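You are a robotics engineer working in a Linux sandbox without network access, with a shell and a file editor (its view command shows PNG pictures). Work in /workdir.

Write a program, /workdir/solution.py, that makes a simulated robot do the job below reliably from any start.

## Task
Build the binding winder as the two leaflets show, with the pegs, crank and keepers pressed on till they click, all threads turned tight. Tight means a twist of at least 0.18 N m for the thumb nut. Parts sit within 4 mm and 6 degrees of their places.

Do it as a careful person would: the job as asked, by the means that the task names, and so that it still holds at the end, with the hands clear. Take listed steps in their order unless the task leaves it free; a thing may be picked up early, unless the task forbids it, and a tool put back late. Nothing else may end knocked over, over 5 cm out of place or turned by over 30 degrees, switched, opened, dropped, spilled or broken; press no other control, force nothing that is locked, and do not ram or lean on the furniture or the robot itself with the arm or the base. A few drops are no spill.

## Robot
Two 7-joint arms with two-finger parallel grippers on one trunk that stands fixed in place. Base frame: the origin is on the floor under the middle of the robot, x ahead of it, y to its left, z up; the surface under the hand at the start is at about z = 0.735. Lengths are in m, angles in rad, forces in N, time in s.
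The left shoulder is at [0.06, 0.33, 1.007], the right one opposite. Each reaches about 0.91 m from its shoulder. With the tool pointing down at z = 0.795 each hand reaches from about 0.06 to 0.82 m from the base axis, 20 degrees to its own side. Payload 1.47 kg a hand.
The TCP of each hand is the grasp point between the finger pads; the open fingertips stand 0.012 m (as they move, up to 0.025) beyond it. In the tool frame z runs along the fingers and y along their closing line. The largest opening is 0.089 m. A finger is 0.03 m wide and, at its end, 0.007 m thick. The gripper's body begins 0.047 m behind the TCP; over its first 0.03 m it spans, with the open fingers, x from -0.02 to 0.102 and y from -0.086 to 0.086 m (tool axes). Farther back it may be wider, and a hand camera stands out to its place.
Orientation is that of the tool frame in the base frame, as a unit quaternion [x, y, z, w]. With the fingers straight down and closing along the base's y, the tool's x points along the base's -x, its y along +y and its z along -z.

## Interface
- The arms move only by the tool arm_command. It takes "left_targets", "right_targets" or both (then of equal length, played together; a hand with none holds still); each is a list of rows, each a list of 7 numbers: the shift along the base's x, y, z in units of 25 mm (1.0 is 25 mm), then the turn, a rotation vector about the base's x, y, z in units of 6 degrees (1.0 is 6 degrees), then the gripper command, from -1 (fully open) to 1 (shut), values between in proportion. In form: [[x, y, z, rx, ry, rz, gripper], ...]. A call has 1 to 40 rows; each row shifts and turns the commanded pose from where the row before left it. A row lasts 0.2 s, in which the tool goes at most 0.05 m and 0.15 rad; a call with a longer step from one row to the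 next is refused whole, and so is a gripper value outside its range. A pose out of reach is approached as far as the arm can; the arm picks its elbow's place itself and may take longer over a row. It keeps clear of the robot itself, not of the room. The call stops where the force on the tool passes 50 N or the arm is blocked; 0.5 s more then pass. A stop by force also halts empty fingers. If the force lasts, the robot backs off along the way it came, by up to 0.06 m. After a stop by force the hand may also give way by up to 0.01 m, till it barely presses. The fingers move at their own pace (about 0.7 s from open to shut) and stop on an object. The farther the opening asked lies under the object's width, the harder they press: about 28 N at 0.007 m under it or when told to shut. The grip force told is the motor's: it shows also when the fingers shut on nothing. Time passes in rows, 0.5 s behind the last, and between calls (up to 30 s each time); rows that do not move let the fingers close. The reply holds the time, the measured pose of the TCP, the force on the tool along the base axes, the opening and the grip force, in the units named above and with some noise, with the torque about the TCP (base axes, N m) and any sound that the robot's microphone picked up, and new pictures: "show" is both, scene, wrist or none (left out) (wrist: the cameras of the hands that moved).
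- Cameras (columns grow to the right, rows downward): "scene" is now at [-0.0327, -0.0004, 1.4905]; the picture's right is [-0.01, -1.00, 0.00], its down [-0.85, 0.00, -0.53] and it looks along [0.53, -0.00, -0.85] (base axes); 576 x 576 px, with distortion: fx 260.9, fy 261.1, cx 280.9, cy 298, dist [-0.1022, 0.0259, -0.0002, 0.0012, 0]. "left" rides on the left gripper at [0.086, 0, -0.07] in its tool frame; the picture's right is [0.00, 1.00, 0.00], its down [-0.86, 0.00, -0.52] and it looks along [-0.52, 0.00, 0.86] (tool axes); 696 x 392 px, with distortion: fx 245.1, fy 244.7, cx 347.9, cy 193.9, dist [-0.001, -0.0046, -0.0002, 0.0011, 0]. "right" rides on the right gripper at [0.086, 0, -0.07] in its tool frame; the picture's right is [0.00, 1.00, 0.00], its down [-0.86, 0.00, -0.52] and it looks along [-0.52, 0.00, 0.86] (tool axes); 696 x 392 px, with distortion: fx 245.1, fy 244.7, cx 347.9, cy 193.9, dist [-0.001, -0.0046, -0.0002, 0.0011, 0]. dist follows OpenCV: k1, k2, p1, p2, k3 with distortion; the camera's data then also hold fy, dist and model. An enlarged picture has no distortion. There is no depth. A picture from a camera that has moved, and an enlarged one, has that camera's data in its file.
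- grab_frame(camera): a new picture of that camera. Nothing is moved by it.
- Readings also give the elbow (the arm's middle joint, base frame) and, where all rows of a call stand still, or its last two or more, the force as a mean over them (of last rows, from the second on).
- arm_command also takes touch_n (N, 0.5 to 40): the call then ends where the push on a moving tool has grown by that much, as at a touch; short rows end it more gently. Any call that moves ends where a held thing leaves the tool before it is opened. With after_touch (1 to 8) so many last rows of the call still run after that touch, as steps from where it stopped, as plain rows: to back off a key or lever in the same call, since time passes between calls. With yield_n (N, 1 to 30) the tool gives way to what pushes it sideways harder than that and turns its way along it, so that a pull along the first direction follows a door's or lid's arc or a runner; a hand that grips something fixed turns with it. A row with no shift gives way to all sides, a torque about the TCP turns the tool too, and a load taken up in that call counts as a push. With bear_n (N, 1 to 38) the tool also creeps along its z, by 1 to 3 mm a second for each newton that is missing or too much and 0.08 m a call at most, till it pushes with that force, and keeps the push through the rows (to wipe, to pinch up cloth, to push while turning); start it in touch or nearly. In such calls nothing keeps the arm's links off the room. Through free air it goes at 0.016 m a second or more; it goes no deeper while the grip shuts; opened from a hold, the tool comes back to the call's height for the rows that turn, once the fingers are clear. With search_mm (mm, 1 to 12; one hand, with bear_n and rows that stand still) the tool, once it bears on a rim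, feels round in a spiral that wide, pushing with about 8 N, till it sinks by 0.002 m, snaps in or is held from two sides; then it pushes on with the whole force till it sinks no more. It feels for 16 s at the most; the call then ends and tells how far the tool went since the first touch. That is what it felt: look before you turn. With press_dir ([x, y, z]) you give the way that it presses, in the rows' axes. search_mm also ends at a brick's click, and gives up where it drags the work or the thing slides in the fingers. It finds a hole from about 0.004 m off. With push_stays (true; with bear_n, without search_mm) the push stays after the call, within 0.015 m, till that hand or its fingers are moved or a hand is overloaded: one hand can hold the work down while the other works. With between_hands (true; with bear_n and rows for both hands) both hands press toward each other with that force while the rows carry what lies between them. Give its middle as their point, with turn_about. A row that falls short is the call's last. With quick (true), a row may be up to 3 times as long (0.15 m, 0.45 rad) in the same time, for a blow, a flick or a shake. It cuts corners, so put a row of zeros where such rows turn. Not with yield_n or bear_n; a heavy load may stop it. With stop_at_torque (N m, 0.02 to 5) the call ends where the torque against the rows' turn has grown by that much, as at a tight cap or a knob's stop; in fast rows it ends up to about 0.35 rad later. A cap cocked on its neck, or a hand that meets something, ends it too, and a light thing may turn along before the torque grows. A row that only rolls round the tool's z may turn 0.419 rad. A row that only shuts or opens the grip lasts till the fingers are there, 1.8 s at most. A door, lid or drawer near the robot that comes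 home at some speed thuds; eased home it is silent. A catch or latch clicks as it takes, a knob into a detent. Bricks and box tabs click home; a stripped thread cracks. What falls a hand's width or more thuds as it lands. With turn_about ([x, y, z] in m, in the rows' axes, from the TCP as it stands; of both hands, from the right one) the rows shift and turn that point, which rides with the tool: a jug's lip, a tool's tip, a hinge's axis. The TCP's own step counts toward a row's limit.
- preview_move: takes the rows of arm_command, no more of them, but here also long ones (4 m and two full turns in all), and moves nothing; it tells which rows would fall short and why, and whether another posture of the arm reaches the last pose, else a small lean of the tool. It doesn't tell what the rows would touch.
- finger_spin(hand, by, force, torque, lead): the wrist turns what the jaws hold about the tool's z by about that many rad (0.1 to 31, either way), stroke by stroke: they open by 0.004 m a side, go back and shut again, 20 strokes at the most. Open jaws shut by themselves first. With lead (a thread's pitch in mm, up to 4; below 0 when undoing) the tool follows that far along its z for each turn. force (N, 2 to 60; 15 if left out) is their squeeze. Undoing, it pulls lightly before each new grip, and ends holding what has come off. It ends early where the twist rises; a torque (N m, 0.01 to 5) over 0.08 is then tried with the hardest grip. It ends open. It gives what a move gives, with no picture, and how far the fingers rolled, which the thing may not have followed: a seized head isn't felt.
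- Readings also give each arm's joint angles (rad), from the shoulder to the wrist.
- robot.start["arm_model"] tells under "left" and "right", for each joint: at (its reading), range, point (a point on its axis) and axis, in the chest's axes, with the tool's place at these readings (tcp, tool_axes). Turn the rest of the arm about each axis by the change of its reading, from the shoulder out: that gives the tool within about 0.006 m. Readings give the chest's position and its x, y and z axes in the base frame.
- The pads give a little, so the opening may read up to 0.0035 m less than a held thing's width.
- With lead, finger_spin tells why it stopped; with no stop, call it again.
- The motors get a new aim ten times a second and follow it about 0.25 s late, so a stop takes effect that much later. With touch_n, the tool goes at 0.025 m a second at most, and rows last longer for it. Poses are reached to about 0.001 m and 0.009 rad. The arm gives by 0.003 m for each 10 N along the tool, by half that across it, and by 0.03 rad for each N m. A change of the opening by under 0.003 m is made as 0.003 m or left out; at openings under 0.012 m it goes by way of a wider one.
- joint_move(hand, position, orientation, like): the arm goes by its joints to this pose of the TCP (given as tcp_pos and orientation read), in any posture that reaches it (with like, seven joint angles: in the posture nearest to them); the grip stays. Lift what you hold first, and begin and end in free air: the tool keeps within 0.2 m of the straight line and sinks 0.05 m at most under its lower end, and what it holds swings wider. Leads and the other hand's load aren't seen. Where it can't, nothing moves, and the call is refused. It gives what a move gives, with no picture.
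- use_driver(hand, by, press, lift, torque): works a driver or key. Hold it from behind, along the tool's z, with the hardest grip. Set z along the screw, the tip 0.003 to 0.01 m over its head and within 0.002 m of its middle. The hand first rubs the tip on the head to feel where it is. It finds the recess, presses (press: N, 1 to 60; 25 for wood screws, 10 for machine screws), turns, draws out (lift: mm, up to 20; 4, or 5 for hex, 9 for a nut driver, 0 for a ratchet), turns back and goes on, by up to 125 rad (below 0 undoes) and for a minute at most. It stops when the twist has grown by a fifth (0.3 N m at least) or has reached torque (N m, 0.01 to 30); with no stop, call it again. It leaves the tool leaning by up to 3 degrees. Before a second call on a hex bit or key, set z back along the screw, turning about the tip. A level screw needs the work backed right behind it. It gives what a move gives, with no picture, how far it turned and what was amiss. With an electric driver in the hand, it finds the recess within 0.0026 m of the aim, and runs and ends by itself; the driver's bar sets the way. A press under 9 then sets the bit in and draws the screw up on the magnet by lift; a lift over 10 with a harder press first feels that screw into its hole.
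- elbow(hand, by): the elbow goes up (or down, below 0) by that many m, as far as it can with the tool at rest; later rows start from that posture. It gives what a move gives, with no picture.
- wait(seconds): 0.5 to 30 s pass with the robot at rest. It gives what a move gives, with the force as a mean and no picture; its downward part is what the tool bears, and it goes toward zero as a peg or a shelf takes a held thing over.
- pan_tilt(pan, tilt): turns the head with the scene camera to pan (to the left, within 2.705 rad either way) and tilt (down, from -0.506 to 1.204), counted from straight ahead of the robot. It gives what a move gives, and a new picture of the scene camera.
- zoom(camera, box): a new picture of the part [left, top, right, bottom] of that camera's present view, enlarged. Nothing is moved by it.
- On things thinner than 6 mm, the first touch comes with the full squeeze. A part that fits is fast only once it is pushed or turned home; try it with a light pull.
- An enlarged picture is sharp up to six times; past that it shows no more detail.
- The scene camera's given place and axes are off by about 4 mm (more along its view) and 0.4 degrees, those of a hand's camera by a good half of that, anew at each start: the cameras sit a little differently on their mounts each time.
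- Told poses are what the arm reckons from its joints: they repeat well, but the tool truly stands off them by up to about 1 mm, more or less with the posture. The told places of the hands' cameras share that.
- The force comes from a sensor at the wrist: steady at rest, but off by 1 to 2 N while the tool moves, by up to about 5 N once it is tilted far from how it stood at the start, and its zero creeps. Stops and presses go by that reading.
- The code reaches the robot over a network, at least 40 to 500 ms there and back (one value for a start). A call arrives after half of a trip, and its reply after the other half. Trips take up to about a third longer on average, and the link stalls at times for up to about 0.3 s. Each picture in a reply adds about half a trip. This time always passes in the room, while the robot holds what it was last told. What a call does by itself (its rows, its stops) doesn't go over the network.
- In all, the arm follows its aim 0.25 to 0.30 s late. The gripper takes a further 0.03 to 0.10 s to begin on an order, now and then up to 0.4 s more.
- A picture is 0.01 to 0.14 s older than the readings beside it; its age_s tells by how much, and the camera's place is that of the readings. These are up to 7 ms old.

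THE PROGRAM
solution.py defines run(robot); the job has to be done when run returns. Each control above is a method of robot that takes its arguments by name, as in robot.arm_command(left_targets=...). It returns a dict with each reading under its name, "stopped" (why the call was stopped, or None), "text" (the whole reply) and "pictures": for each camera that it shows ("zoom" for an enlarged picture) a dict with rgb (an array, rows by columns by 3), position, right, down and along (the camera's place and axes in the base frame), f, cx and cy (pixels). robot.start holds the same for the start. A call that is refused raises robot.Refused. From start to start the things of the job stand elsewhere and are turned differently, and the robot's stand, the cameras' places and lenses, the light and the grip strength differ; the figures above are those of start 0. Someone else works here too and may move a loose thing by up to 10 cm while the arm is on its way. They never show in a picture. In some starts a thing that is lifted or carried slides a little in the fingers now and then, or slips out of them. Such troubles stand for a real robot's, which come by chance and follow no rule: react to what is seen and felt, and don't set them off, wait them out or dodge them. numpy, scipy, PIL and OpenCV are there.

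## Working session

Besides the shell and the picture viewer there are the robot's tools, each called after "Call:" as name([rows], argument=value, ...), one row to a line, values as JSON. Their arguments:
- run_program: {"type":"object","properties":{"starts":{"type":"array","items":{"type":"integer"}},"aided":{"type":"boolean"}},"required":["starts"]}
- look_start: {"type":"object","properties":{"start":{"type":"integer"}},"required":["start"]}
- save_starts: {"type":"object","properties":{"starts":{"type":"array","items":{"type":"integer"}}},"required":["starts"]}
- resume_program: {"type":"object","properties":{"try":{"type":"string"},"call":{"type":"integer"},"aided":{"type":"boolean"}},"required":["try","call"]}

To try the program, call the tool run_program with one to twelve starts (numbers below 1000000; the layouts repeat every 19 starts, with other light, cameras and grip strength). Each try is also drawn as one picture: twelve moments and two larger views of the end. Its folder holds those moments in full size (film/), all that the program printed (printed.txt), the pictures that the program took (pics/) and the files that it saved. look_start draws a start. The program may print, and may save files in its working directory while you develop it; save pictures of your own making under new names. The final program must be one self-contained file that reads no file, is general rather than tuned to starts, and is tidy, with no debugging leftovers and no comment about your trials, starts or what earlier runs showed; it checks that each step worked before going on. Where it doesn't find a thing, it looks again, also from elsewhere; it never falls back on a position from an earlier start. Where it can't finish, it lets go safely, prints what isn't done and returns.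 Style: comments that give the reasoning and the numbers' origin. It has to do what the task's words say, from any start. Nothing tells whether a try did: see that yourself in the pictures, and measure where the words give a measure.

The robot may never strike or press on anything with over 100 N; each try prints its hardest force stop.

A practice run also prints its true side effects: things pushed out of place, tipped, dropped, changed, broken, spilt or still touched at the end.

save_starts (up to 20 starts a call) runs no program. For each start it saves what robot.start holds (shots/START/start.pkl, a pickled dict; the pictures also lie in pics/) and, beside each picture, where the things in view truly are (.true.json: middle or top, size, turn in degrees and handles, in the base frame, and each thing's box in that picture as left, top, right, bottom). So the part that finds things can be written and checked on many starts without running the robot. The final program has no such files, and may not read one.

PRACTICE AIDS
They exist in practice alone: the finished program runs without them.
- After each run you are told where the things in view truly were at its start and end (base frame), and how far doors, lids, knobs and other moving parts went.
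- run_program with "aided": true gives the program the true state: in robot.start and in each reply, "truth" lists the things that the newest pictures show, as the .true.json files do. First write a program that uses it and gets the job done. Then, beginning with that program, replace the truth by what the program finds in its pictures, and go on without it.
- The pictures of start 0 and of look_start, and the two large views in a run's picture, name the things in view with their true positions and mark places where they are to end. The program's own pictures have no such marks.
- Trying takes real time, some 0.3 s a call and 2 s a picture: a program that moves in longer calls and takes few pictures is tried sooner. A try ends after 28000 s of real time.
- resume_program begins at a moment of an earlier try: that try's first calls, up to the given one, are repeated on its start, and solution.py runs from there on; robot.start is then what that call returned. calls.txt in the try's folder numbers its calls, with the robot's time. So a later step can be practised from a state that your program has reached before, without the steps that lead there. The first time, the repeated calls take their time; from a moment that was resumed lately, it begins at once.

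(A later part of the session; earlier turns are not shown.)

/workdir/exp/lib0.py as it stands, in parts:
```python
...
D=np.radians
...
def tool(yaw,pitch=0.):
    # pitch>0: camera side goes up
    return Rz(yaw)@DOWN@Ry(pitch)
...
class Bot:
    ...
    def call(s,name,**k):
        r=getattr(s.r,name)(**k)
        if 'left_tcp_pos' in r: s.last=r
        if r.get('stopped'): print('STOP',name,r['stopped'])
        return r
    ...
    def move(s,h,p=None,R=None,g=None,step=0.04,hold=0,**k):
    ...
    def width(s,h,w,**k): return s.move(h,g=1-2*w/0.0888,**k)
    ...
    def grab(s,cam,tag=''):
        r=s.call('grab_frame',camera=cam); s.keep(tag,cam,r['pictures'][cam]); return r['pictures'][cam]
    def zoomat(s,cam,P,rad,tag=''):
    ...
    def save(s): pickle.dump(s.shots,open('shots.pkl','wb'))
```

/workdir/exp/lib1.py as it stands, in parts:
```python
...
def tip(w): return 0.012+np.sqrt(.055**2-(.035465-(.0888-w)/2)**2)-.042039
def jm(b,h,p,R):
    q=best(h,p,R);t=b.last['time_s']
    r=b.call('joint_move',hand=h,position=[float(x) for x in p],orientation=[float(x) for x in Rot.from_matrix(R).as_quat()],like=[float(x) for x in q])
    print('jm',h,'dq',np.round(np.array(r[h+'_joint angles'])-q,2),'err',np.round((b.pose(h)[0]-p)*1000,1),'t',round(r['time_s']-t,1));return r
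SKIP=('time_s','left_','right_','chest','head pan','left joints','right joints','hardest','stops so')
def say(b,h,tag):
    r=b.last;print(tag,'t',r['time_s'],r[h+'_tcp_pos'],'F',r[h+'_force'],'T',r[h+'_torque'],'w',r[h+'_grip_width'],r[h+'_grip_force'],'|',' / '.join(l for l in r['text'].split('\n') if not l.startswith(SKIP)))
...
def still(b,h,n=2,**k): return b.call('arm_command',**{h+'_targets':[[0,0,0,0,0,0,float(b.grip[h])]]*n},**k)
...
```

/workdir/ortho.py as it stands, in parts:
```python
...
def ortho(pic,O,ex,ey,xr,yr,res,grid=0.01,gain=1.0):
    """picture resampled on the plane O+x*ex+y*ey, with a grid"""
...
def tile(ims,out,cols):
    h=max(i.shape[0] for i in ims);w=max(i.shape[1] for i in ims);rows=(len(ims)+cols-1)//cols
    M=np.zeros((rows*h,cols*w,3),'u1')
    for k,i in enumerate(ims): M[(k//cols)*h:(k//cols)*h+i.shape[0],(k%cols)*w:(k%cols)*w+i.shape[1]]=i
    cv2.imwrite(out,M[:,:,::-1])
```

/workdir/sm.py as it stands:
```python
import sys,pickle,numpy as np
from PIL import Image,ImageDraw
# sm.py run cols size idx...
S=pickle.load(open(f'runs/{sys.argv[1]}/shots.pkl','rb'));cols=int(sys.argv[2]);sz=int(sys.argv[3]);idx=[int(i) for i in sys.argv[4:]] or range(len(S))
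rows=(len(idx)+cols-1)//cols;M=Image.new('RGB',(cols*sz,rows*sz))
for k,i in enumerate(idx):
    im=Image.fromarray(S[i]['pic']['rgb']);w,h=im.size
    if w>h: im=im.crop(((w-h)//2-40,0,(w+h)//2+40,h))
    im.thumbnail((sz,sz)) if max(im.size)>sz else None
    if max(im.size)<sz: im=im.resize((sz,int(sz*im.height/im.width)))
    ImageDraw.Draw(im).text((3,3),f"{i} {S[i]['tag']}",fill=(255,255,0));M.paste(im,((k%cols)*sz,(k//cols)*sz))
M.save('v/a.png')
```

Call:
resume_program(try="004_start3", call=57, aided=true)

```text
start 3: the program ran to its end; ended at 232 s after 11 calls; force stops 0; side effects: none; picture: runs/005_start3/film.png
truly, at the start (base frame, m): winder base middle [0.497, 0.069, 0.755], turned 39.0 degrees; forked upright middle [0.224, 0.169, 0.79], turned 166.0 degrees; forked upright middle [0.309, 0.45, 0.781], turned 115.0 degrees; reel axle middle [0.524, -0.136, 0.811], turned 162.0 degrees; binding roll middle [0.33, -0.074, 0.76], turned 71.0 degrees; reel disc middle [0.281, -0.213, 0.75], turned -69.0 degrees; fork keeper middle [0.257, 0.255, 0.754], turned 178.0 degrees; guide peg middle [0.255, 0.089, 0.751], turned -43.0 degrees; fork keeper middle [0.348, 0.006, 0.754], turned -164.0 degrees; guide peg middle [0.409, -0.07, 0.751], turned 159.0 degrees; thumb nut middle [0.331, 0.082, 0.75], turned -86.0 degrees; red crank middle [0.555, 0.376, 0.751], turned 165.0 degrees; spindle rest block middle [0.455, -0.19, 0.757], turned -90.0 degrees; winder project board middle [0.38, 0.05, 0.739], turned -90.0 degrees
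truly, at the end (base frame, m): winder base middle [0.497, 0.069, 0.755], turned 39.0 degrees; forked upright middle [0.224, 0.169, 0.79], turned 166.0 degrees; forked upright middle [0.309, 0.45, 0.781], turned 115.0 degrees; reel axle middle [0.455, -0.189, 0.815], turned 173.0 degrees; binding roll middle [0.455, -0.19, 0.801], turned 84.0 degrees; reel disc middle [0.455, -0.189, 0.823], turned -58.0 degrees; fork keeper middle [0.257, 0.255, 0.754], turned 178.0 degrees; guide peg middle [0.255, 0.089, 0.751], turned -43.0 degrees; fork keeper middle [0.348, 0.006, 0.754], turned -164.0 degrees; guide peg middle [0.409, -0.07, 0.751], turned 159.0 degrees; thumb nut middle [0.455, -0.189, 0.845], turned -82.0 degrees; red crank middle [0.555, 0.376, 0.751], turned 165.0 degrees; spindle rest block middle [0.454, -0.19, 0.757], turned -90.0 degrees; winder project board middle [0.38, 0.05, 0.739], turned -90.0 degrees; reel leaflet middle [0.739, -0.376, 0.855], turned -86.0 degrees; leaflet middle [0.759, 0.064, 0.868], turned -81.0 degrees
spin t 118.8 [0.4545, -0.1892, 0.8668] F [0.2, -0.3, 0.2] T [0.05, 0.04, 0.0] w 0.0456 0.1 | fingers rolled: 6.283 / strokes: 3
[0.197, -0.021, 0.141, 2.377, 0.017, 0.787, 1.895]
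  truth [('axle', [0.454, -0.19, 0.815], 165.0, 0), ('roll', [0.454, -0.19, 0.801], 77.0, 0), ('disc', [0.455, -0.189, 0.823], -66.0, 0), (' nut', [0.454, -0.19, 0.845], -82.0, 0), ('lock', [0.455, -0.19, 0.757], -90.0, 0)]
spin t 146.8 [0.4547, -0.1902, 0.8667] F [0.0, -0.2, 0.0] T [0.03, 0.0, -0.01] w 0.0456 0.0 | fingers rolled: 6.283 / strokes: 3
[0.176, -0.028, 0.159, 2.388, 0.023, 0.773, 1.881]
  truth [('axle', [0.454, -0.189, 0.815], 168.0, 0), ('roll', [0.454, -0.189, 0.801], 79.0, 0), ('disc', [0.454, -0.189, 0.823], -63.0, 0), (' nut', [0.454, -0.189, 0.845], -82.0, 0), ('lock', [0.454, -0.19, 0.757], -90.0, 0)]
spin t 174.9 [0.4531, -0.1896, 0.8659] F [0.0, -0.4, 0.0] T [0.06, 0.0, -0.01] w 0.0456 0.1 | fingers rolled: 6.283 / strokes: 3
[0.161, -0.037, 0.18, 2.402, 0.017, 0.759, 1.883]
  truth [('axle', [0.454, -0.189, 0.815], 169.0, 0), ('roll', [0.453, -0.189, 0.801], 81.0, 0), ('disc', [0.454, -0.189, 0.823], -61.0, 0), (' nut', [0.454, -0.189, 0.845], -82.0, 0), ('lock', [0.454, -0.19, 0.757], -90.0, 0)]
spin t 203.2 [0.4532, -0.1905, 0.8658] F [-0.2, -0.6, 0.1] T [0.08, -0.03, -0.01] w 0.0456 0.2 | fingers rolled: 6.283 / strokes: 3
[0.148, -0.035, 0.187, 2.4, 0.026, 0.763, 1.874]
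  truth [('axle', [0.455, -0.19, 0.815], 171.0, 0), ('roll', [0.454, -0.19, 0.801], 82.0, 0), ('disc', [0.455, -0.189, 0.823], -60.0, 0), (' nut', [0.455, -0.19, 0.845], -82.0, 0), ('lock', [0.454, -0.19, 0.757], -90.0, 0)]
spin t 231.5 [0.4538, -0.1899, 0.866] F [-0.5, -0.2, 0.0] T [0.04, -0.07, -0.01] w 0.0456 0.0 | fingers rolled: 6.283 / strokes: 3
[0.143, -0.037, 0.195, 2.403, 0.023, 0.754, 1.878]
  truth [('axle', [0.455, -0.189, 0.815], 173.0, 0), ('roll', [0.455, -0.19, 0.801], 84.0, 0), ('disc', [0.455, -0.189, 0.823], -58.0, 0), (' nut', [0.455, -0.189, 0.845], -82.0, 0), ('lock', [0.454, -0.19, 0.757], -90.0, 0)]
```

```bash
cd /workdir
cat > exp/e3.py <<'EOF'
def tr3(b):
    r=b.call('grab_frame',camera='scene');print('  truth',[(t['name'][-4:],t['centre'],t['yaw'],t['tilt']) for t in r['truth'] if t['name'] in('reel axle','binding roll','reel disc','thumb nut')])
def run(robot):
    r=robot.wait(seconds=0.5);robot.start.update(r)
    b=Bot(robot); H='right';L='left';b.scene=b.call('grab_frame',camera='scene')['pictures']['scene']
    X=np.array([0.455,-0.19,0.785]);d=np.array([0.605,-0.796,0]);th=D(30)
    z=d*np.cos(th)-np.array([0,0,1])*np.sin(th);x=np.cross([0,0,1],d);y=np.cross(z,x);R=np.c_[x,y,z]
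    up=y*np.sign(y[2]); p=X-d*0.038+up*0.007-z*0.025+[0,0,0.003]
    try:
        b.width(L,0.0)
        jm(b,L,p-z*0.12+[0,0,0.05],R);b.move(L,p-z*0.04,R);b.move(L,p,R,step=0.005,touch_n=3);say(b,L,'in')
        b.zoomat('scene',X+[0,0,0.05],0.17,'brake');b.zoomat(L,X+[0,0,0.01],0.06,'brake')
        still(b,L,8,bear_n=12,press_dir=[0,0,-1],push_stays=True);say(b,L,'bear');tr3(b)
        b.zoomat(L,X+[0,0,0.01],0.06,'brake')
        for i in range(4):
            b.call('finger_spin',hand=H,by=12.5,force=15,torque=0.25,lead=1.5);say(b,H,'spin');say(b,L,'  L');tr3(b)
            if 'rolled: 12.5' not in b.last['text']: break
        b.zoomat(L,X+[0,0,0.01],0.06,'brake')
    finally: b.save()
EOF
cat exp/lib0.py exp/lib1.py exp/e3.py > solution.py
```

```text
(no output)
```

Call:
resume_program(try="004_start3", call=57, aided=true)

```text
start 3: the program ran to its end; ended at 154 s after 14 calls; force stops 0; side effects: winder axle is still touched; picture: runs/006_start3/film.png
truly, at the start (base frame, m): winder base middle [0.497, 0.069, 0.755], turned 39.0 degrees; forked upright middle [0.224, 0.169, 0.79], turned 166.0 degrees; forked upright middle [0.309, 0.45, 0.781], turned 115.0 degrees; reel axle middle [0.524, -0.136, 0.811], turned 162.0 degrees; binding roll middle [0.33, -0.074, 0.76], turned 71.0 degrees; reel disc middle [0.281, -0.213, 0.75], turned -69.0 degrees; fork keeper middle [0.257, 0.255, 0.754], turned 178.0 degrees; guide peg middle [0.255, 0.089, 0.751], turned -43.0 degrees; fork keeper middle [0.348, 0.006, 0.754], turned -164.0 degrees; guide peg middle [0.409, -0.07, 0.751], turned 159.0 degrees; thumb nut middle [0.331, 0.082, 0.75], turned -86.0 degrees; red crank middle [0.555, 0.376, 0.751], turned 165.0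 degrees; spindle rest block middle [0.455, -0.19, 0.757], turned -90.0 degrees; winder project board middle [0.38, 0.05, 0.739], turned -90.0 degrees
truly, at the end (base frame, m): winder base middle [0.497, 0.069, 0.755], turned 39.0 degrees; forked upright middle [0.224, 0.169, 0.79], turned 166.0 degrees; forked upright middle [0.309, 0.45, 0.781], turned 115.0 degrees; reel axle middle [0.453, -0.189, 0.815], turned 163.0 degrees; binding roll middle [0.454, -0.19, 0.801], turned 74.0 degrees; reel disc middle [0.453, -0.187, 0.823], turned -69.0 degrees; fork keeper middle [0.257, 0.255, 0.754], turned 178.0 degrees; guide peg middle [0.255, 0.088, 0.751], turned -43.0 degrees; fork keeper middle [0.348, 0.006, 0.754], turned -164.0 degrees; guide peg middle [0.409, -0.07, 0.751], turned 159.0 degrees; thumb nut middle [0.451, -0.186, 0.842], turned -64.0 degrees; red crank middle [0.555, 0.376, 0.751], turned 165.0 degrees; spindle rest block middle [0.458, -0.194, 0.757], turned -90.0 degrees; winder project board middle [0.38, 0.05, 0.739], turned -90.0 degrees; reel leaflet middle [0.739, -0.376, 0.855], turned -86.0 degrees; leaflet middle [0.759, 0.064, 0.868], turned -81.0 degrees
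jm left dq [-0.1   0.    0.11 -0.    0.02 -0.   -0.03] err [-0.1 -0.4 -0.4] t 3.4
in t 99.9 [0.4206, -0.1459, 0.8067] F [0.5, -0.3, 0.2] T [0.06, 0.06, 0.0] w 0.0 22.4 | 
bear t 102.4 [0.4209, -0.1462, 0.8009] F [-2.9, 4.5, 12.3] T [-0.06, 0.07, 0.02] w 0.0 22.5 | 
  truth [('axle', [0.455, -0.19, 0.815], 163.0, 1), ('roll', [0.455, -0.19, 0.801], 74.0, 1), ('disc', [0.455, -0.189, 0.823], -69.0, 1), (' nut', [0.455, -0.189, 0.845], -83.0, 1)]
spin t 153.4 [0.451, -0.1862, 0.8653] F [0.2, -0.3, 0.2] T [0.05, 0.03, 0.0] w 0.0459 0.1 | fingers rolled: 12.497 / strokes: 5
  L t 153.4 [0.4221, -0.148, 0.797] F [-0.6, 0.4, 11.8] T [0.01, -0.11, 0.03] w 0.0 22.8 | fingers rolled: 12.497 / strokes: 5
  truth [('axle', [0.453, -0.189, 0.815], 163.0, 7), ('roll', [0.454, -0.19, 0.801], 74.0, 7), ('disc', [0.453, -0.187, 0.823], -69.0, 7), (' nut', [0.451, -0.186, 0.842], -64.0, 7)]
```

```bash
cd /workdir; python3 sm.py 006_start3 4 420
```

```text
(no output)
```

View /workdir/v/a.png

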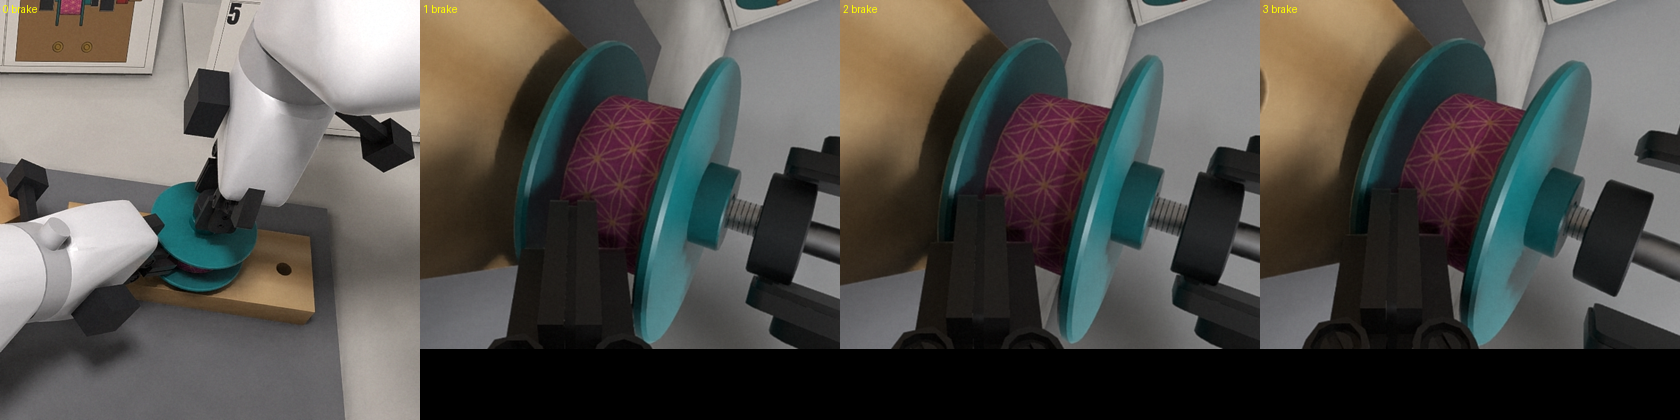

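```bash
cd /workdir
cat > exp/e4.py <<'EOF'
def run(robot):
    b=Bot(robot); L='left'; H='right'
    try:
        jm(b,H,[0.35,-0.3,1.0],tool(D(60)))
        b.scene=b.call('pan_tilt',pan=0.2,tilt=0.6)['pictures']['scene']
        C=b.scene['position'];P=np.array([0.5,0.12,1.0]);v=(P+[0,0,0.1]-C);v/=np.linalg.norm(v)
        z=np.cross(v,np.cross(v,[0,0,1]));z/=np.linalg.norm(z)
        for k,w in enumerate((0.0888,0.03,0.0,None)):
            if w is not None:
                x=-v if True else v; R=np.c_[x,np.cross(z,x),z]; b.width(L,w)
            else:
                y=v; R=np.c_[np.cross(y,z),y,z]; b.width(L,0.03)
            if k in(0,3): jm(b,L,P,R)
            b.zoomat('scene',P-z*0.1,0.17,'grip');b.zoomat('scene',P-z*0.02,0.09,'grip');b.grab(L,'fingers')
        b.grab('scene','whole')
    finally: b.save()
EOF
cat exp/lib0.py exp/lib1.py exp/e4.py > solution.py
```

```text
(no output)
```

Call:
run_program(starts=[3], aided=true)

```text
start 3: the program ran to its end; ended at 23 s after 21 calls; force stops 0; side effects: none; picture: runs/007_start3/film.png
truly, at the start (base frame, m): winder base middle [0.497, 0.069, 0.755], turned 39.0 degrees; forked upright middle [0.224, 0.169, 0.79], turned 166.0 degrees; forked upright middle [0.309, 0.45, 0.781], turned 115.0 degrees; reel axle middle [0.524, -0.136, 0.811], turned 162.0 degrees; binding roll middle [0.33, -0.074, 0.76], turned 71.0 degrees; reel disc middle [0.281, -0.213, 0.75], turned -69.0 degrees; fork keeper middle [0.257, 0.255, 0.754], turned 178.0 degrees; guide peg middle [0.255, 0.089, 0.751], turned -43.0 degrees; fork keeper middle [0.348, 0.006, 0.754], turned -164.0 degrees; guide peg middle [0.409, -0.07, 0.751], turned 159.0 degrees; thumb nut middle [0.331, 0.082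, 0.75], turned -86.0 degrees; red crank middle [0.555, 0.376, 0.751], turned 165.0 degrees; spindle rest block middle [0.455, -0.19, 0.757], turned -90.0 degrees; winder project board middle [0.38, 0.05, 0.739], turned -90.0 degrees
truly, at the end (base frame, m): winder base middle [0.497, 0.069, 0.755], turned 39.0 degrees; forked upright middle [0.224, 0.169, 0.79], turned 166.0 degrees; forked upright middle [0.309, 0.45, 0.781], turned 115.0 degrees; reel axle middle [0.524, -0.136, 0.811], turned 162.0 degrees; binding roll middle [0.33, -0.074, 0.76], turned 71.0 degrees; reel disc middle [0.281, -0.213, 0.75], turned -69.0 degrees; fork keeper middle [0.257, 0.255, 0.754], turned 178.0 degrees; guide peg middle [0.255, 0.089, 0.751], turned -43.0 degrees; fork keeper middle [0.348, 0.006, 0.754], turned -164.0 degrees; guide peg middle [0.409, -0.07, 0.751], turned 159.0 degrees; thumb nut middle [0.331, 0.082, 0.75], turned -86.0 degrees; red crank middle [0.555, 0.376, 0.751], turned 165.0 degrees; spindle rest block middle [0.455, -0.19, 0.757], turned -90.0 degrees; winder project board middle [0.38, 0.05, 0.739], turned -90.0 degrees; leaflet middle [0.759, 0.064, 0.868], turned -81.0 degrees; reel leaflet middle [0.739, -0.376, 0.855], turned -86.0 degrees
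jm right dq [-0.05 -0.    0.04 -0.    0.03 -0.   -0.02] err [ 0.6 -0.2  0.1] t 6.0
jm left dq [-0.02 -0.    0.03  0.   -0.01 -0.    0.01] err [ 0.  -0.2  0.3] t 2.4
jm left dq [ 0.02  0.   -0.04 -0.    0.02  0.   -0.01] err [ 0.2  0.  -0.1] t 6.1
```

```bash
cd /workdir; python3 - <<'EOF'
import pickle
from ortho import *
from scipy.spatial.transform import Rotation as Rot
S=pickle.load(open('runs/007_start3/shots.pkl','rb'))
I=[]
for i,a in ((0,1),(3,1),(9,0),(1,1),(4,1),(7,1)):
    s=S[i];p=np.array(s['read']['left_tcp_pos']);R=Rot.from_quat(s['read']['left_orientation']).as_matrix()
    if i in(0,3,9): I.append(ortho(s['pic'],p,R[:,a],-R[:,2],(-.13,.14),(-.04,.27),0.00055,0.02,1.2))
    else: I.append(ortho(s['pic'],p,R[:,a],-R[:,2],(-.09,.09),(-.035,.085),0.000367,0.01,2.5))
tile(I,'v/a.png',3)
import cv2
im=cv2.imread('v/a.png');cv2.imwrite('v/a.png',im[:900])
EOF
```

```text
(no output)
```

View /workdir/v/a.png

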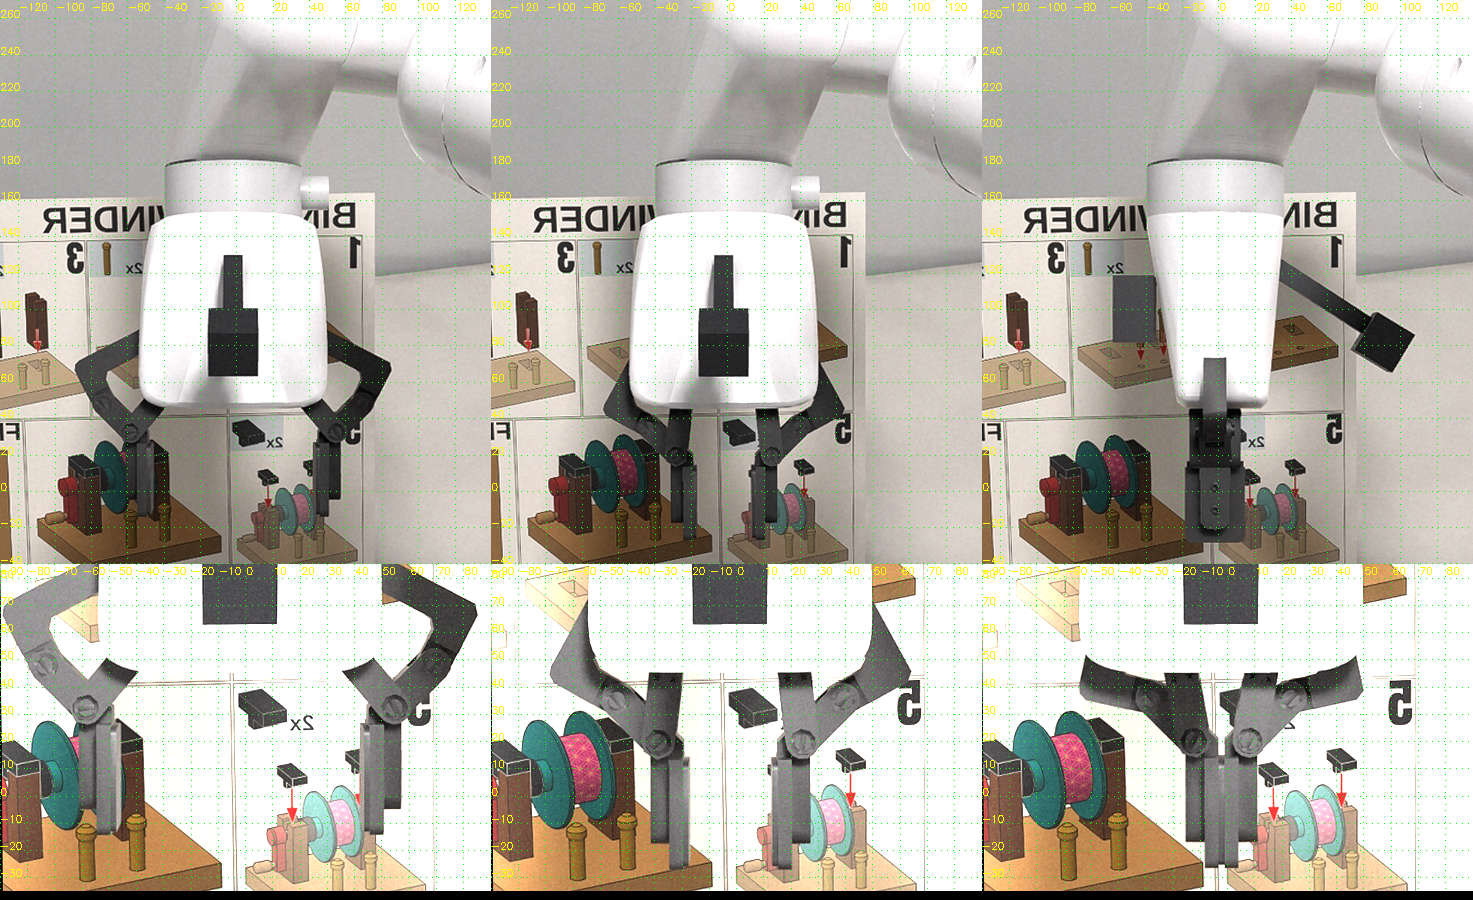

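```bash
cd /workdir
cat > exp/e3.py <<'EOF'
def tr3(b):
    r=b.call('grab_frame',camera='scene');print('  truth',[(t['name'][-4:],t['centre'],t['yaw'],t['tilt']) for t in r['truth'] if t['name'] in('reel axle','spindle rest block','thumb nut')])
def run(robot):
    r=robot.wait(seconds=0.5);robot.start.update(r)
    b=Bot(robot); H='right';L='left';b.scene=b.call('grab_frame',camera='scene')['pictures']['scene']
    X=np.array([0.455,-0.19,0.785]);d=np.array([0.605,-0.796,0]);th=D(27)
    z=d*np.cos(th)-np.array([0,0,1])*np.sin(th);x=np.cross([0,0,1],d);y=np.cross(z,x);R=np.c_[x,y,z]
    up=y*np.sign(y[2]); p=X-d*0.037+up*0.0065-z*0.025+[0,0,0.002]
    try:
        b.width(L,0.0)
        jm(b,L,p-z*0.12+[0,0,0.05],R);b.move(L,p-z*0.04,R);b.move(L,p,R,step=0.005,touch_n=3);say(b,L,'in')
        still(b,L,8,bear_n=4,press_dir=[0,0,-1],push_stays=True);say(b,L,'bear');tr3(b)
        t=time.time()
        for i in range(4):
            b.call('finger_spin',hand=H,by=15,force=15,torque=0.07,lead=1.5);say(b,H,'spin');say(b,L,'  L');tr3(b)
            if i>1: b.zoomat(L,X+[0,0,0.03],0.05,'brake')
            if 'rolled: 15' not in b.last['text'] and 'rolled: 14.9' not in b.last['text']: break
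        print('real',time.time()-t)
        b.zoomat(L,X+[0,0,0.03],0.05,'brake')
    finally: b.save()
EOF
cat exp/lib0.py exp/lib1.py exp/e3.py > solution.py
```

```text
(no output)
```

Call:
resume_program(try="004_start3", call=57, aided=true)

```text
start 3: the program ran to its end; ended at 220 s after 13 calls; force stops 0; side effects: winder axle is still touched; picture: runs/008_start3/film.png
truly, at the start (base frame, m): winder base middle [0.497, 0.069, 0.755], turned 39.0 degrees; forked upright middle [0.224, 0.169, 0.79], turned 166.0 degrees; forked upright middle [0.309, 0.45, 0.781], turned 115.0 degrees; reel axle middle [0.524, -0.136, 0.811], turned 162.0 degrees; binding roll middle [0.33, -0.074, 0.76], turned 71.0 degrees; reel disc middle [0.281, -0.213, 0.75], turned -69.0 degrees; fork keeper middle [0.257, 0.255, 0.754], turned 178.0 degrees; guide peg middle [0.255, 0.089, 0.751], turned -43.0 degrees; fork keeper middle [0.348, 0.006, 0.754], turned -164.0 degrees; guide peg middle [0.409, -0.07, 0.751], turned 159.0 degrees; thumb nut middle [0.331, 0.082, 0.75], turned -86.0 degrees; red crank middle [0.555, 0.376, 0.751], turned 165.0 degrees; spindle rest block middle [0.455, -0.19, 0.757], turned -90.0 degrees; winder project board middle [0.38, 0.05, 0.739], turned -90.0 degrees
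truly, at the end (base frame, m): winder base middle [0.497, 0.069, 0.755], turned 39.0 degrees; forked upright middle [0.224, 0.169, 0.79], turned 166.0 degrees; forked upright middle [0.309, 0.45, 0.781], turned 115.0 degrees; reel axle middle [0.454, -0.189, 0.815], turned 161.0 degrees; binding roll middle [0.454, -0.189, 0.801], turned 73.0 degrees; reel disc middle [0.454, -0.188, 0.823], turned -70.0 degrees; fork keeper middle [0.257, 0.255, 0.754], turned 178.0 degrees; guide peg middle [0.255, 0.089, 0.751], turned -43.0 degrees; fork keeper middle [0.348, 0.006, 0.754], turned -164.0 degrees; guide peg middle [0.409, -0.07, 0.751], turned 159.0 degrees; thumb nut middle [0.454, -0.188, 0.84], turned 74.0 degrees; red crank middle [0.555, 0.376, 0.751], turned 165.0 degrees; spindle rest block middle [0.455, -0.191, 0.757], turned -90.0 degrees; winder project board middle [0.38, 0.05, 0.739], turned -90.0 degrees; reel leaflet middle [0.739, -0.376, 0.855], turned -86.0 degrees; leaflet middle [0.759, 0.064, 0.868], turned -81.0 degrees
jm left dq [-0.03 -0.    0.03  0.    0.    0.01 -0.01] err [-0.   0.2  0.1] t 3.5
in t 99.9 [0.4211, -0.1457, 0.8045] F [0.5, -0.5, 0.1] T [0.06, 0.06, 0.02] w 0.0 22.4 | 
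bear t 102.1 [0.4212, -0.1459, 0.8008] F [-0.3, 0.9, 3.8] T [0.03, 0.07, 0.0] w 0.0 23.0 | 
  truth [('axle', [0.455, -0.19, 0.815], 162.0, 0), (' nut', [0.455, -0.19, 0.845], -83.0, 0), ('lock', [0.455, -0.19, 0.757], -90.0, 0)]
spin t 173.0 [0.4557, -0.1861, 0.8668] F [-0.2, -0.6, 0.2] T [0.09, -0.02, 0.0] w 0.0459 0.0 | fingers rolled: 14.992 / strokes: 6
  L t 173.0 [0.4204, -0.1458, 0.7974] F [0.4, 0.0, 3.5] T [0.07, 0.01, 0.02] w 0.0 23.0 | fingers rolled: 14.992 / strokes: 6
  truth [('axle', [0.452, -0.187, 0.815], 161.0, 6), (' nut', [0.45, -0.185, 0.841], 152.0, 6), ('lock', [0.455, -0.191, 0.757], -90.0, 0)]
STOP finger_spin the grip shut on nothing
spin t 219.3 [0.454, -0.1855, 0.8718] F [-0.7, 0.3, 0.2] T [0.04, -0.13, 0.0] w 0.0097 27.9 | fingers rolled: 7.679 / strokes: 3 / stopped: the grip shut on nothing
  L t 219.3 [0.4218, -0.1467, 0.7991] F [1.6, -1.3, 3.7] T [-0.01, 0.07, 0.02] w 0.0 23.0 | fingers rolled: 7.679 / strokes: 3 / stopped: the grip shut on nothing
  truth [('axle', [0.454, -0.189, 0.815], 161.0, 3), (' nut', [0.454, -0.188, 0.84], 74.0, 3), ('lock', [0.455, -0.191, 0.757], -90.0, 0)]
real 338.26186180114746
```

```bash
cd /workdir
cat > exp/e3.py <<'EOF'
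def tr3(b):
    r=b.call('grab_frame',camera='scene');print('  truth',[(t['name'][-4:],t['centre'],t['yaw'],t['tilt']) for t in r['truth'] if t['name'] in('reel axle','thumb nut')])
def run(robot):
    r=robot.wait(seconds=0.5);robot.start.update(r)
    b=Bot(robot); H='right';L='left'
    X=np.array([0.455,-0.19,0.785]);d=np.array([0.605,-0.796,0]);th=D(27)
    z=d*np.cos(th)-np.array([0,0,1])*np.sin(th);x=np.cross([0,0,1],d);y=np.cross(z,x);R=np.c_[x,y,z]
    up=y*np.sign(y[2]); p=X-d*0.037+up*0.0065-z*0.025+[0,0,0.002]
    try:
        b.width(L,0.0)
        jm(b,L,p-z*0.12+[0,0,0.05],R);b.move(L,p-z*0.04,R);b.move(L,p,R,step=0.005,touch_n=3)
        still(b,L,8,bear_n=8,press_dir=[0,0,-1],push_stays=True);say(b,L,'bear')
        lift=0.004/0.025;go=1-2*0.042/0.0888;t=time.time()
        def two(rows,**k): return b.call('arm_command',left_targets=[[0,0,float(l),0,0,0,1] for l,_,_,_ in rows],right_targets=[[0,0,float(dz),0,0,float(rz),float(g)] for _,dz,rz,g in rows],**k)
        for i in range(9):
            n=11 if i==0 else 12
            two([(lift,0,0,1),(0,0,0,go),(0,0,0,go)]+[(0,0,3.99,go)]*n+[(0,-0.0012/0.025*(i>0),0,go),(0,0,0,1),(0,0,0,1),(-lift,0,0,1)])
            r=two([(0,0,-3.99,1)]*12,stop_at_torque=0.12)
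            print(i,r['time_s'],r['right_tcp_pos'],r['right_force'],r['right_torque'],r['right_grip_width'],'L',r['left_force'],r['left_tcp_pos'][2],r['right_joint angles'])
            if i%3==0 or r['stopped']: tr3(b)
            if r['stopped']: break
        print('real',time.time()-t)
        b.zoomat(L,X+[0,0,0.03],0.05,'brake')
        for i in range(8):
            r=two([(0,0,-0.5,1),(0,0,0,1)]);print(r['right_torque'],r['right_force'],r['left_force'],r['right_grip_width'],[l for l in r['text'].split('\n') if not l.startswith(SKIP)])
        tr3(b)
    finally: b.save()
EOF
cat exp/lib0.py exp/lib1.py exp/e3.py > solution.py
```

```text
(no output)
```

Call:
resume_program(try="004_start3", call=57, aided=true)

```text
start 3: the program ran to its end; ended at 185 s after 36 calls; force stops 0; side effects: winder nut is still touched; picture: runs/009_start3/film.png
truly, at the start (base frame, m): winder base middle [0.497, 0.069, 0.755], turned 39.0 degrees; forked upright middle [0.224, 0.169, 0.79], turned 166.0 degrees; forked upright middle [0.309, 0.45, 0.781], turned 115.0 degrees; reel axle middle [0.524, -0.136, 0.811], turned 162.0 degrees; binding roll middle [0.33, -0.074, 0.76], turned 71.0 degrees; reel disc middle [0.281, -0.213, 0.75], turned -69.0 degrees; fork keeper middle [0.257, 0.255, 0.754], turned 178.0 degrees; guide peg middle [0.255, 0.089, 0.751], turned -43.0 degrees; fork keeper middle [0.348, 0.006, 0.754], turned -164.0 degrees; guide peg middle [0.409, -0.07, 0.751], turned 159.0 degrees; thumb nut middle [0.331, 0.082, 0.75], turned -86.0 degrees; red crank middle [0.555, 0.376, 0.751], turned 165.0 degrees; spindle rest block middle [0.455, -0.19, 0.757], turned -90.0 degrees; winder project board middle [0.38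, 0.05, 0.739], turned -90.0 degrees
truly, at the end (base frame, m): winder base middle [0.497, 0.069, 0.755], turned 39.0 degrees; forked upright middle [0.224, 0.169, 0.79], turned 166.0 degrees; forked upright middle [0.309, 0.45, 0.781], turned 115.0 degrees; reel axle middle [0.455, -0.192, 0.815], turned 152.0 degrees; binding roll middle [0.454, -0.192, 0.801], turned 63.0 degrees; reel disc middle [0.455, -0.191, 0.823], turned -80.0 degrees; fork keeper middle [0.257, 0.255, 0.754], turned 178.0 degrees; guide peg middle [0.255, 0.089, 0.751], turned -43.0 degrees; fork keeper middle [0.348, 0.006, 0.754], turned -164.0 degrees; guide peg middle [0.409, -0.07, 0.751], turned 159.0 degrees; thumb nut middle [0.456, -0.191, 0.836], turned -93.0 degrees; red crank middle [0.555, 0.376, 0.751], turned 165.0 degrees; spindle rest block middle [0.454, -0.193, 0.757], turned -90.0 degrees; winder project board middle [0.38, 0.05, 0.739], turned -90.0 degrees; reel leaflet middle [0.739, -0.376, 0.855], turned -86.0 degrees; leaflet middle [0.759, 0.064, 0.868], turned -81.0 degrees
-0.01] err [-0.2  0.4 -0.5] t 3.5
bear t 102.1 [0.4219, -0.1462, 0.8004] F [-0.8, 2.9, 9.1] T [-0.02, 0.07, 0.04] w 0.0 22.9 | 
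0 111.0 [0.4555, -0.1882, 0.866] [3.1, 4.4, -0.4] [0.16, -0.32, 0.02] 0.0289 L [-0.5, -1.1, 9.5] 0.8004 [0.204, -0.024, 0.14, 2.388, 0.01, 0.766, 2.325]
  truth [('axle', [0.454, -0.192, 0.815], 162.0, 1), (' nut', [0.454, -0.192, 0.844], -3.0, 1)]
1 120.6 [0.4553, -0.1884, 0.8644] [2.0, 3.6, 0.0] [0.07, -0.22, 0.02] 0.0305 L [0.7, -1.7, 9.2] 0.8006 [0.185, -0.021, 0.157, 2.389, 0.012, 0.763, 2.323]
2 130.6 [0.4548, -0.1885, 0.8633] [1.4, 3.3, 0.2] [0.05, -0.17, 0.03] 0.0305 L [1.5, -1.9, 8.6] 0.8005 [0.178, -0.017, 0.166, 2.386, 0.003, 0.768, 2.328]
3 139.6 [0.455, -0.1892, 0.8622] [1.9, 2.7, -0.1] [-0.11, -0.28, 0.02] 0.0289 L [-0.1, -1.4, 9.3] 0.8006 [0.175, -0.017, 0.168, 2.391, 0.005, 0.757, 2.33]
  truth [('axle', [0.453, -0.194, 0.815], 162.0, 1), (' nut', [0.453, -0.194, 0.84], -137.0, 1)]
4 148.9 [0.4547, -0.189, 0.861] [2.0, 2.7, 0.1] [0.03, -0.24, 0.03] 0.0308 L [0.7, -1.8, 8.2] 0.8004 [0.175, -0.017, 0.169, 2.395, 0.005, 0.75, 2.334]
5 158.6 [0.4552, -0.1892, 0.8598] [1.3, 2.5, 0.2] [0.02, -0.23, 0.03] 0.0305 L [1.4, -2.3, 8.4] 0.8004 [0.176, -0.012, 0.166, 2.393, 0.003, 0.752, 2.332]
6 167.8 [0.455, -0.1886, 0.8585] [1.3, 3.1, 0.3] [0.03, -0.25, 0.03] 0.0289 L [0.1, -2.0, 8.9] 0.8007 [0.183, -0.009, 0.162, 2.395, -0.003, 0.745, 2.337]
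  truth [('axle', [0.453, -0.194, 0.815], 163.0, 1), (' nut', [0.453, -0.194, 0.837], 88.0, 1)]
STOP arm_command stopped in row 9 (right hand): the torque grew by the amount asked; the commanded pose is now the measured one
7 176.2 [0.4532, -0.1899, 0.8576] [-0.2, -0.6, 0.3] [0.06, 0.05, 0.01] 0.0297 L [0.6, -0.6, 0.1] 0.8008 [0.192, -0.005, 0.154, 2.388, -0.01, 0.764, 0.293]
  truth [('axle', [0.456, -0.191, 0.815], 176.0, 2), (' nut', [0.456, -0.19, 0.836], -69.0, 2)]
real 214.9190490245819
[0.07, 0.03, 0.0] [0.2, -0.2, 0.1] [0.5, -0.5, 0.3] 0.0297 []
[0.05, 0.0, 0.0] [-0.1, -0.2, -0.1] [0.4, -0.6, 0.3] 0.0297 []
[0.05, 0.0, -0.01] [0.0, -0.1, 0.1] [0.5, -0.6, 0.2] 0.0297 []
[0.07, -0.04, 0.0] [-0.2, -0.2, -0.2] [0.5, -0.6, 0.3] 0.0297 []
[0.1, 0.02, 0.0] [0.1, -0.5, 0.0] [0.5, -0.5, 0.2] 0.0297 []
[0.08, -0.06, -0.01] [-0.3, -0.3, -0.1] [0.4, -0.6, 0.3] 0.0297 []
[0.08, -0.01, -0.01] [0.0, -0.2, 0.3] [0.5, -0.6, 0.3] 0.0297 []
[0.08, 0.02, -0.01] [0.1, 0.4, 0.2] [0.5, -0.7, 0.2] 0.0297 []
  truth [('axle', [0.455, -0.192, 0.815], 152.0, 2), (' nut', [0.456, -0.192, 0.836], -93.0, 2)]
```

```bash
cd /workdir
tail -2 runs/009_start3/calls.txt; cat > exp/e3.py <<'EOF'
def tr3(b):
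    r=b.call('grab_frame',camera='scene');print('  truth',[(t['name'][-4:],t['centre'],t['yaw'],t['tilt']) for t in r['truth'] if t['name'] in('reel axle','thumb nut','binding roll')])
def run(robot):
    r=robot.wait(seconds=0.5);robot.start.update(r)
    b=Bot(robot); H='right';L='left';b.grip[L]=1
    def two(rows,**k): return b.call('arm_command',left_targets=[[0,0,float(l),0,0,0,1] for l,_,_,_ in rows],right_targets=[[0,0,float(dz),0,0,float(rz),float(g)] for _,dz,rz,g in rows],**k)
    for F,n in((14,6),(24,7)):
        still(b,L,8,bear_n=F,press_dir=[0,0,-1],push_stays=True);tr3(b)
        for i in range(n):
            r=b.call('arm_command',right_targets=[[0,0,0,0,0,-0.7,1]]*2);print(r['right_torque'],r['right_force'],r['left_force'],r['right_grip_width'],r['right_joint angles'][6],[l for l in r['text'].split('\n') if not l.startswith(SKIP)])
        tr3(b)
EOF
cat exp/lib0.py exp/lib1.py exp/e3.py > solution.py
```

```text
92 185.0 s arm_command
93 185.1 s grab_frame
```

Call:
resume_program(try="009_start3", call=92, aided=true)

```text
start 3: the program ran to its end; ended at 205 s after 20 calls; force stops 0; side effects: winder axle is still touched; winder roll is still touched; winder nut is still touched; picture: runs/010_start3/film.png
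truly, at the start (base frame, m): winder base middle [0.497, 0.069, 0.755], turned 39.0 degrees; forked upright middle [0.224, 0.169, 0.79], turned 166.0 degrees; forked upright middle [0.309, 0.45, 0.781], turned 115.0 degrees; reel axle middle [0.524, -0.136, 0.811], turned 162.0 degrees; binding roll middle [0.33, -0.074, 0.76], turned 71.0 degrees; reel disc middle [0.281, -0.213, 0.75], turned -69.0 degrees; fork keeper middle [0.257, 0.255, 0.754], turned 178.0 degrees; guide peg middle [0.255, 0.089, 0.751], turned -43.0 degrees; fork keeper middle [0.348, 0.006, 0.754], turned -164.0 degrees; guide peg middle [0.409, -0.07, 0.751], turned 159.0 degrees; thumb nut middle [0.331, 0.082, 0.75], turned -86.0 degrees; red crank middle [0.555, 0.376, 0.751], turned 165.0 degrees; spindle rest block middle [0.455, -0.19, 0.757], turned -90.0 degrees; winder project board middle [0.38, 0.05, 0.739], turned -90.0 degrees
truly, at the end (base frame, m): winder base middle [0.497, 0.069, 0.755], turned 39.0 degrees; forked upright middle [0.224, 0.169, 0.79], turned 166.0 degrees; forked upright middle [0.309, 0.45, 0.781], turned 115.0 degrees; reel axle middle [0.451, -0.195, 0.815], turned 97.0 degrees; binding roll middle [0.452, -0.195, 0.801], turned 9.0 degrees; reel disc middle [0.451, -0.193, 0.823], turned -135.0 degrees; fork keeper middle [0.257, 0.255, 0.754], turned 178.0 degrees; guide peg middle [0.255, 0.088, 0.751], turned -43.0 degrees; fork keeper middle [0.348, 0.006, 0.754], turned -164.0 degrees; guide peg middle [0.409, -0.071, 0.751], turned 158.0 degrees; thumb nut middle [0.45, -0.193, 0.836], turned -162.0 degrees; red crank middle [0.555, 0.376, 0.751], turned 165.0 degrees; spindle rest block middle [0.453, -0.199, 0.757], turned -90.0 degrees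; winder project board middle [0.38, 0.05, 0.739], turned -90.0 degrees; reel leaflet middle [0.739, -0.376, 0.855], turned -86.0 degrees; leaflet middle [0.759, 0.064, 0.868], turned -81.0 degrees
  truth [('axle', [0.455, -0.192, 0.815], 153.0, 2), ('roll', [0.454, -0.192, 0.801], 64.0, 2), (' nut', [0.455, -0.191, 0.836], -92.0, 2)]
[-0.02, -0.1, 0.19] [-1.6, 0.2, 0.1] [-1.4, 5.4, 13.4] 0.0289 0.857 []
[-0.04, 0.03, 0.25] [-2.7, 0.4, 0.4] [0.7, 6.6, 14.5] 0.0289 0.997 []
[0.1, -0.14, 0.34] [-2.3, 0.8, 0.2] [3.4, 5.8, 13.3] 0.0284 1.134 []
[0.05, -0.05, 0.33] [-3.5, 0.9, 0.4] [4.7, 5.4, 12.9] 0.0284 1.279 []
[0.03, -0.09, 0.31] [-2.8, 0.9, 0.1] [5.0, 5.1, 12.2] 0.0289 1.424 []
[-0.04, -0.13, 0.32] [-3.4, 0.5, 0.2] [5.3, 6.0, 13.7] 0.0289 1.567 []
  truth [('axle', [0.453, -0.193, 0.815], 115.0, 3), ('roll', [0.453, -0.193, 0.801], 26.0, 3), (' nut', [0.453, -0.192, 0.836], -137.0, 3)]
  truth [('axle', [0.453, -0.193, 0.815], 115.0, 4), ('roll', [0.453, -0.193, 0.801], 26.0, 4), (' nut', [0.453, -0.192, 0.836], -138.0, 4)]
[-0.04, -0.25, 0.49] [-3.2, 0.8, 0.1] [4.8, 9.9, 23.0] 0.0289 1.707 []
[0.09, -0.24, 0.54] [-3.8, 0.5, -0.1] [7.1, 10.0, 22.6] 0.0289 1.854 []
[-0.09, -0.28, 0.54] [-2.0, -0.8, 0.1] [9.5, 8.8, 22.1] 0.0292 1.997 []
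[0.03, -0.13, 0.54] [-3.2, -1.2, 0.2] [9.2, 9.9, 23.2] 0.03 2.143 []
[0.04, -0.07, 0.44] [-2.6, -1.4, 0.2] [9.1, 9.7, 23.7] 0.0313 2.297 []
[0.02, -0.15, 0.32] [-1.9, 0.8, 0.0] [8.9, 8.8, 23.5] 0.0313 2.435 []
[0.03, -0.14, 0.17] [-3.1, 0.2, 0.4] [7.5, 8.5, 23.7] 0.0308 2.59 []
  truth [('axle', [0.451, -0.195, 0.815], 97.0, 5), ('roll', [0.452, -0.195, 0.801], 8.0, 5), (' nut', [0.45, -0.193, 0.836], -162.0, 5)]
```

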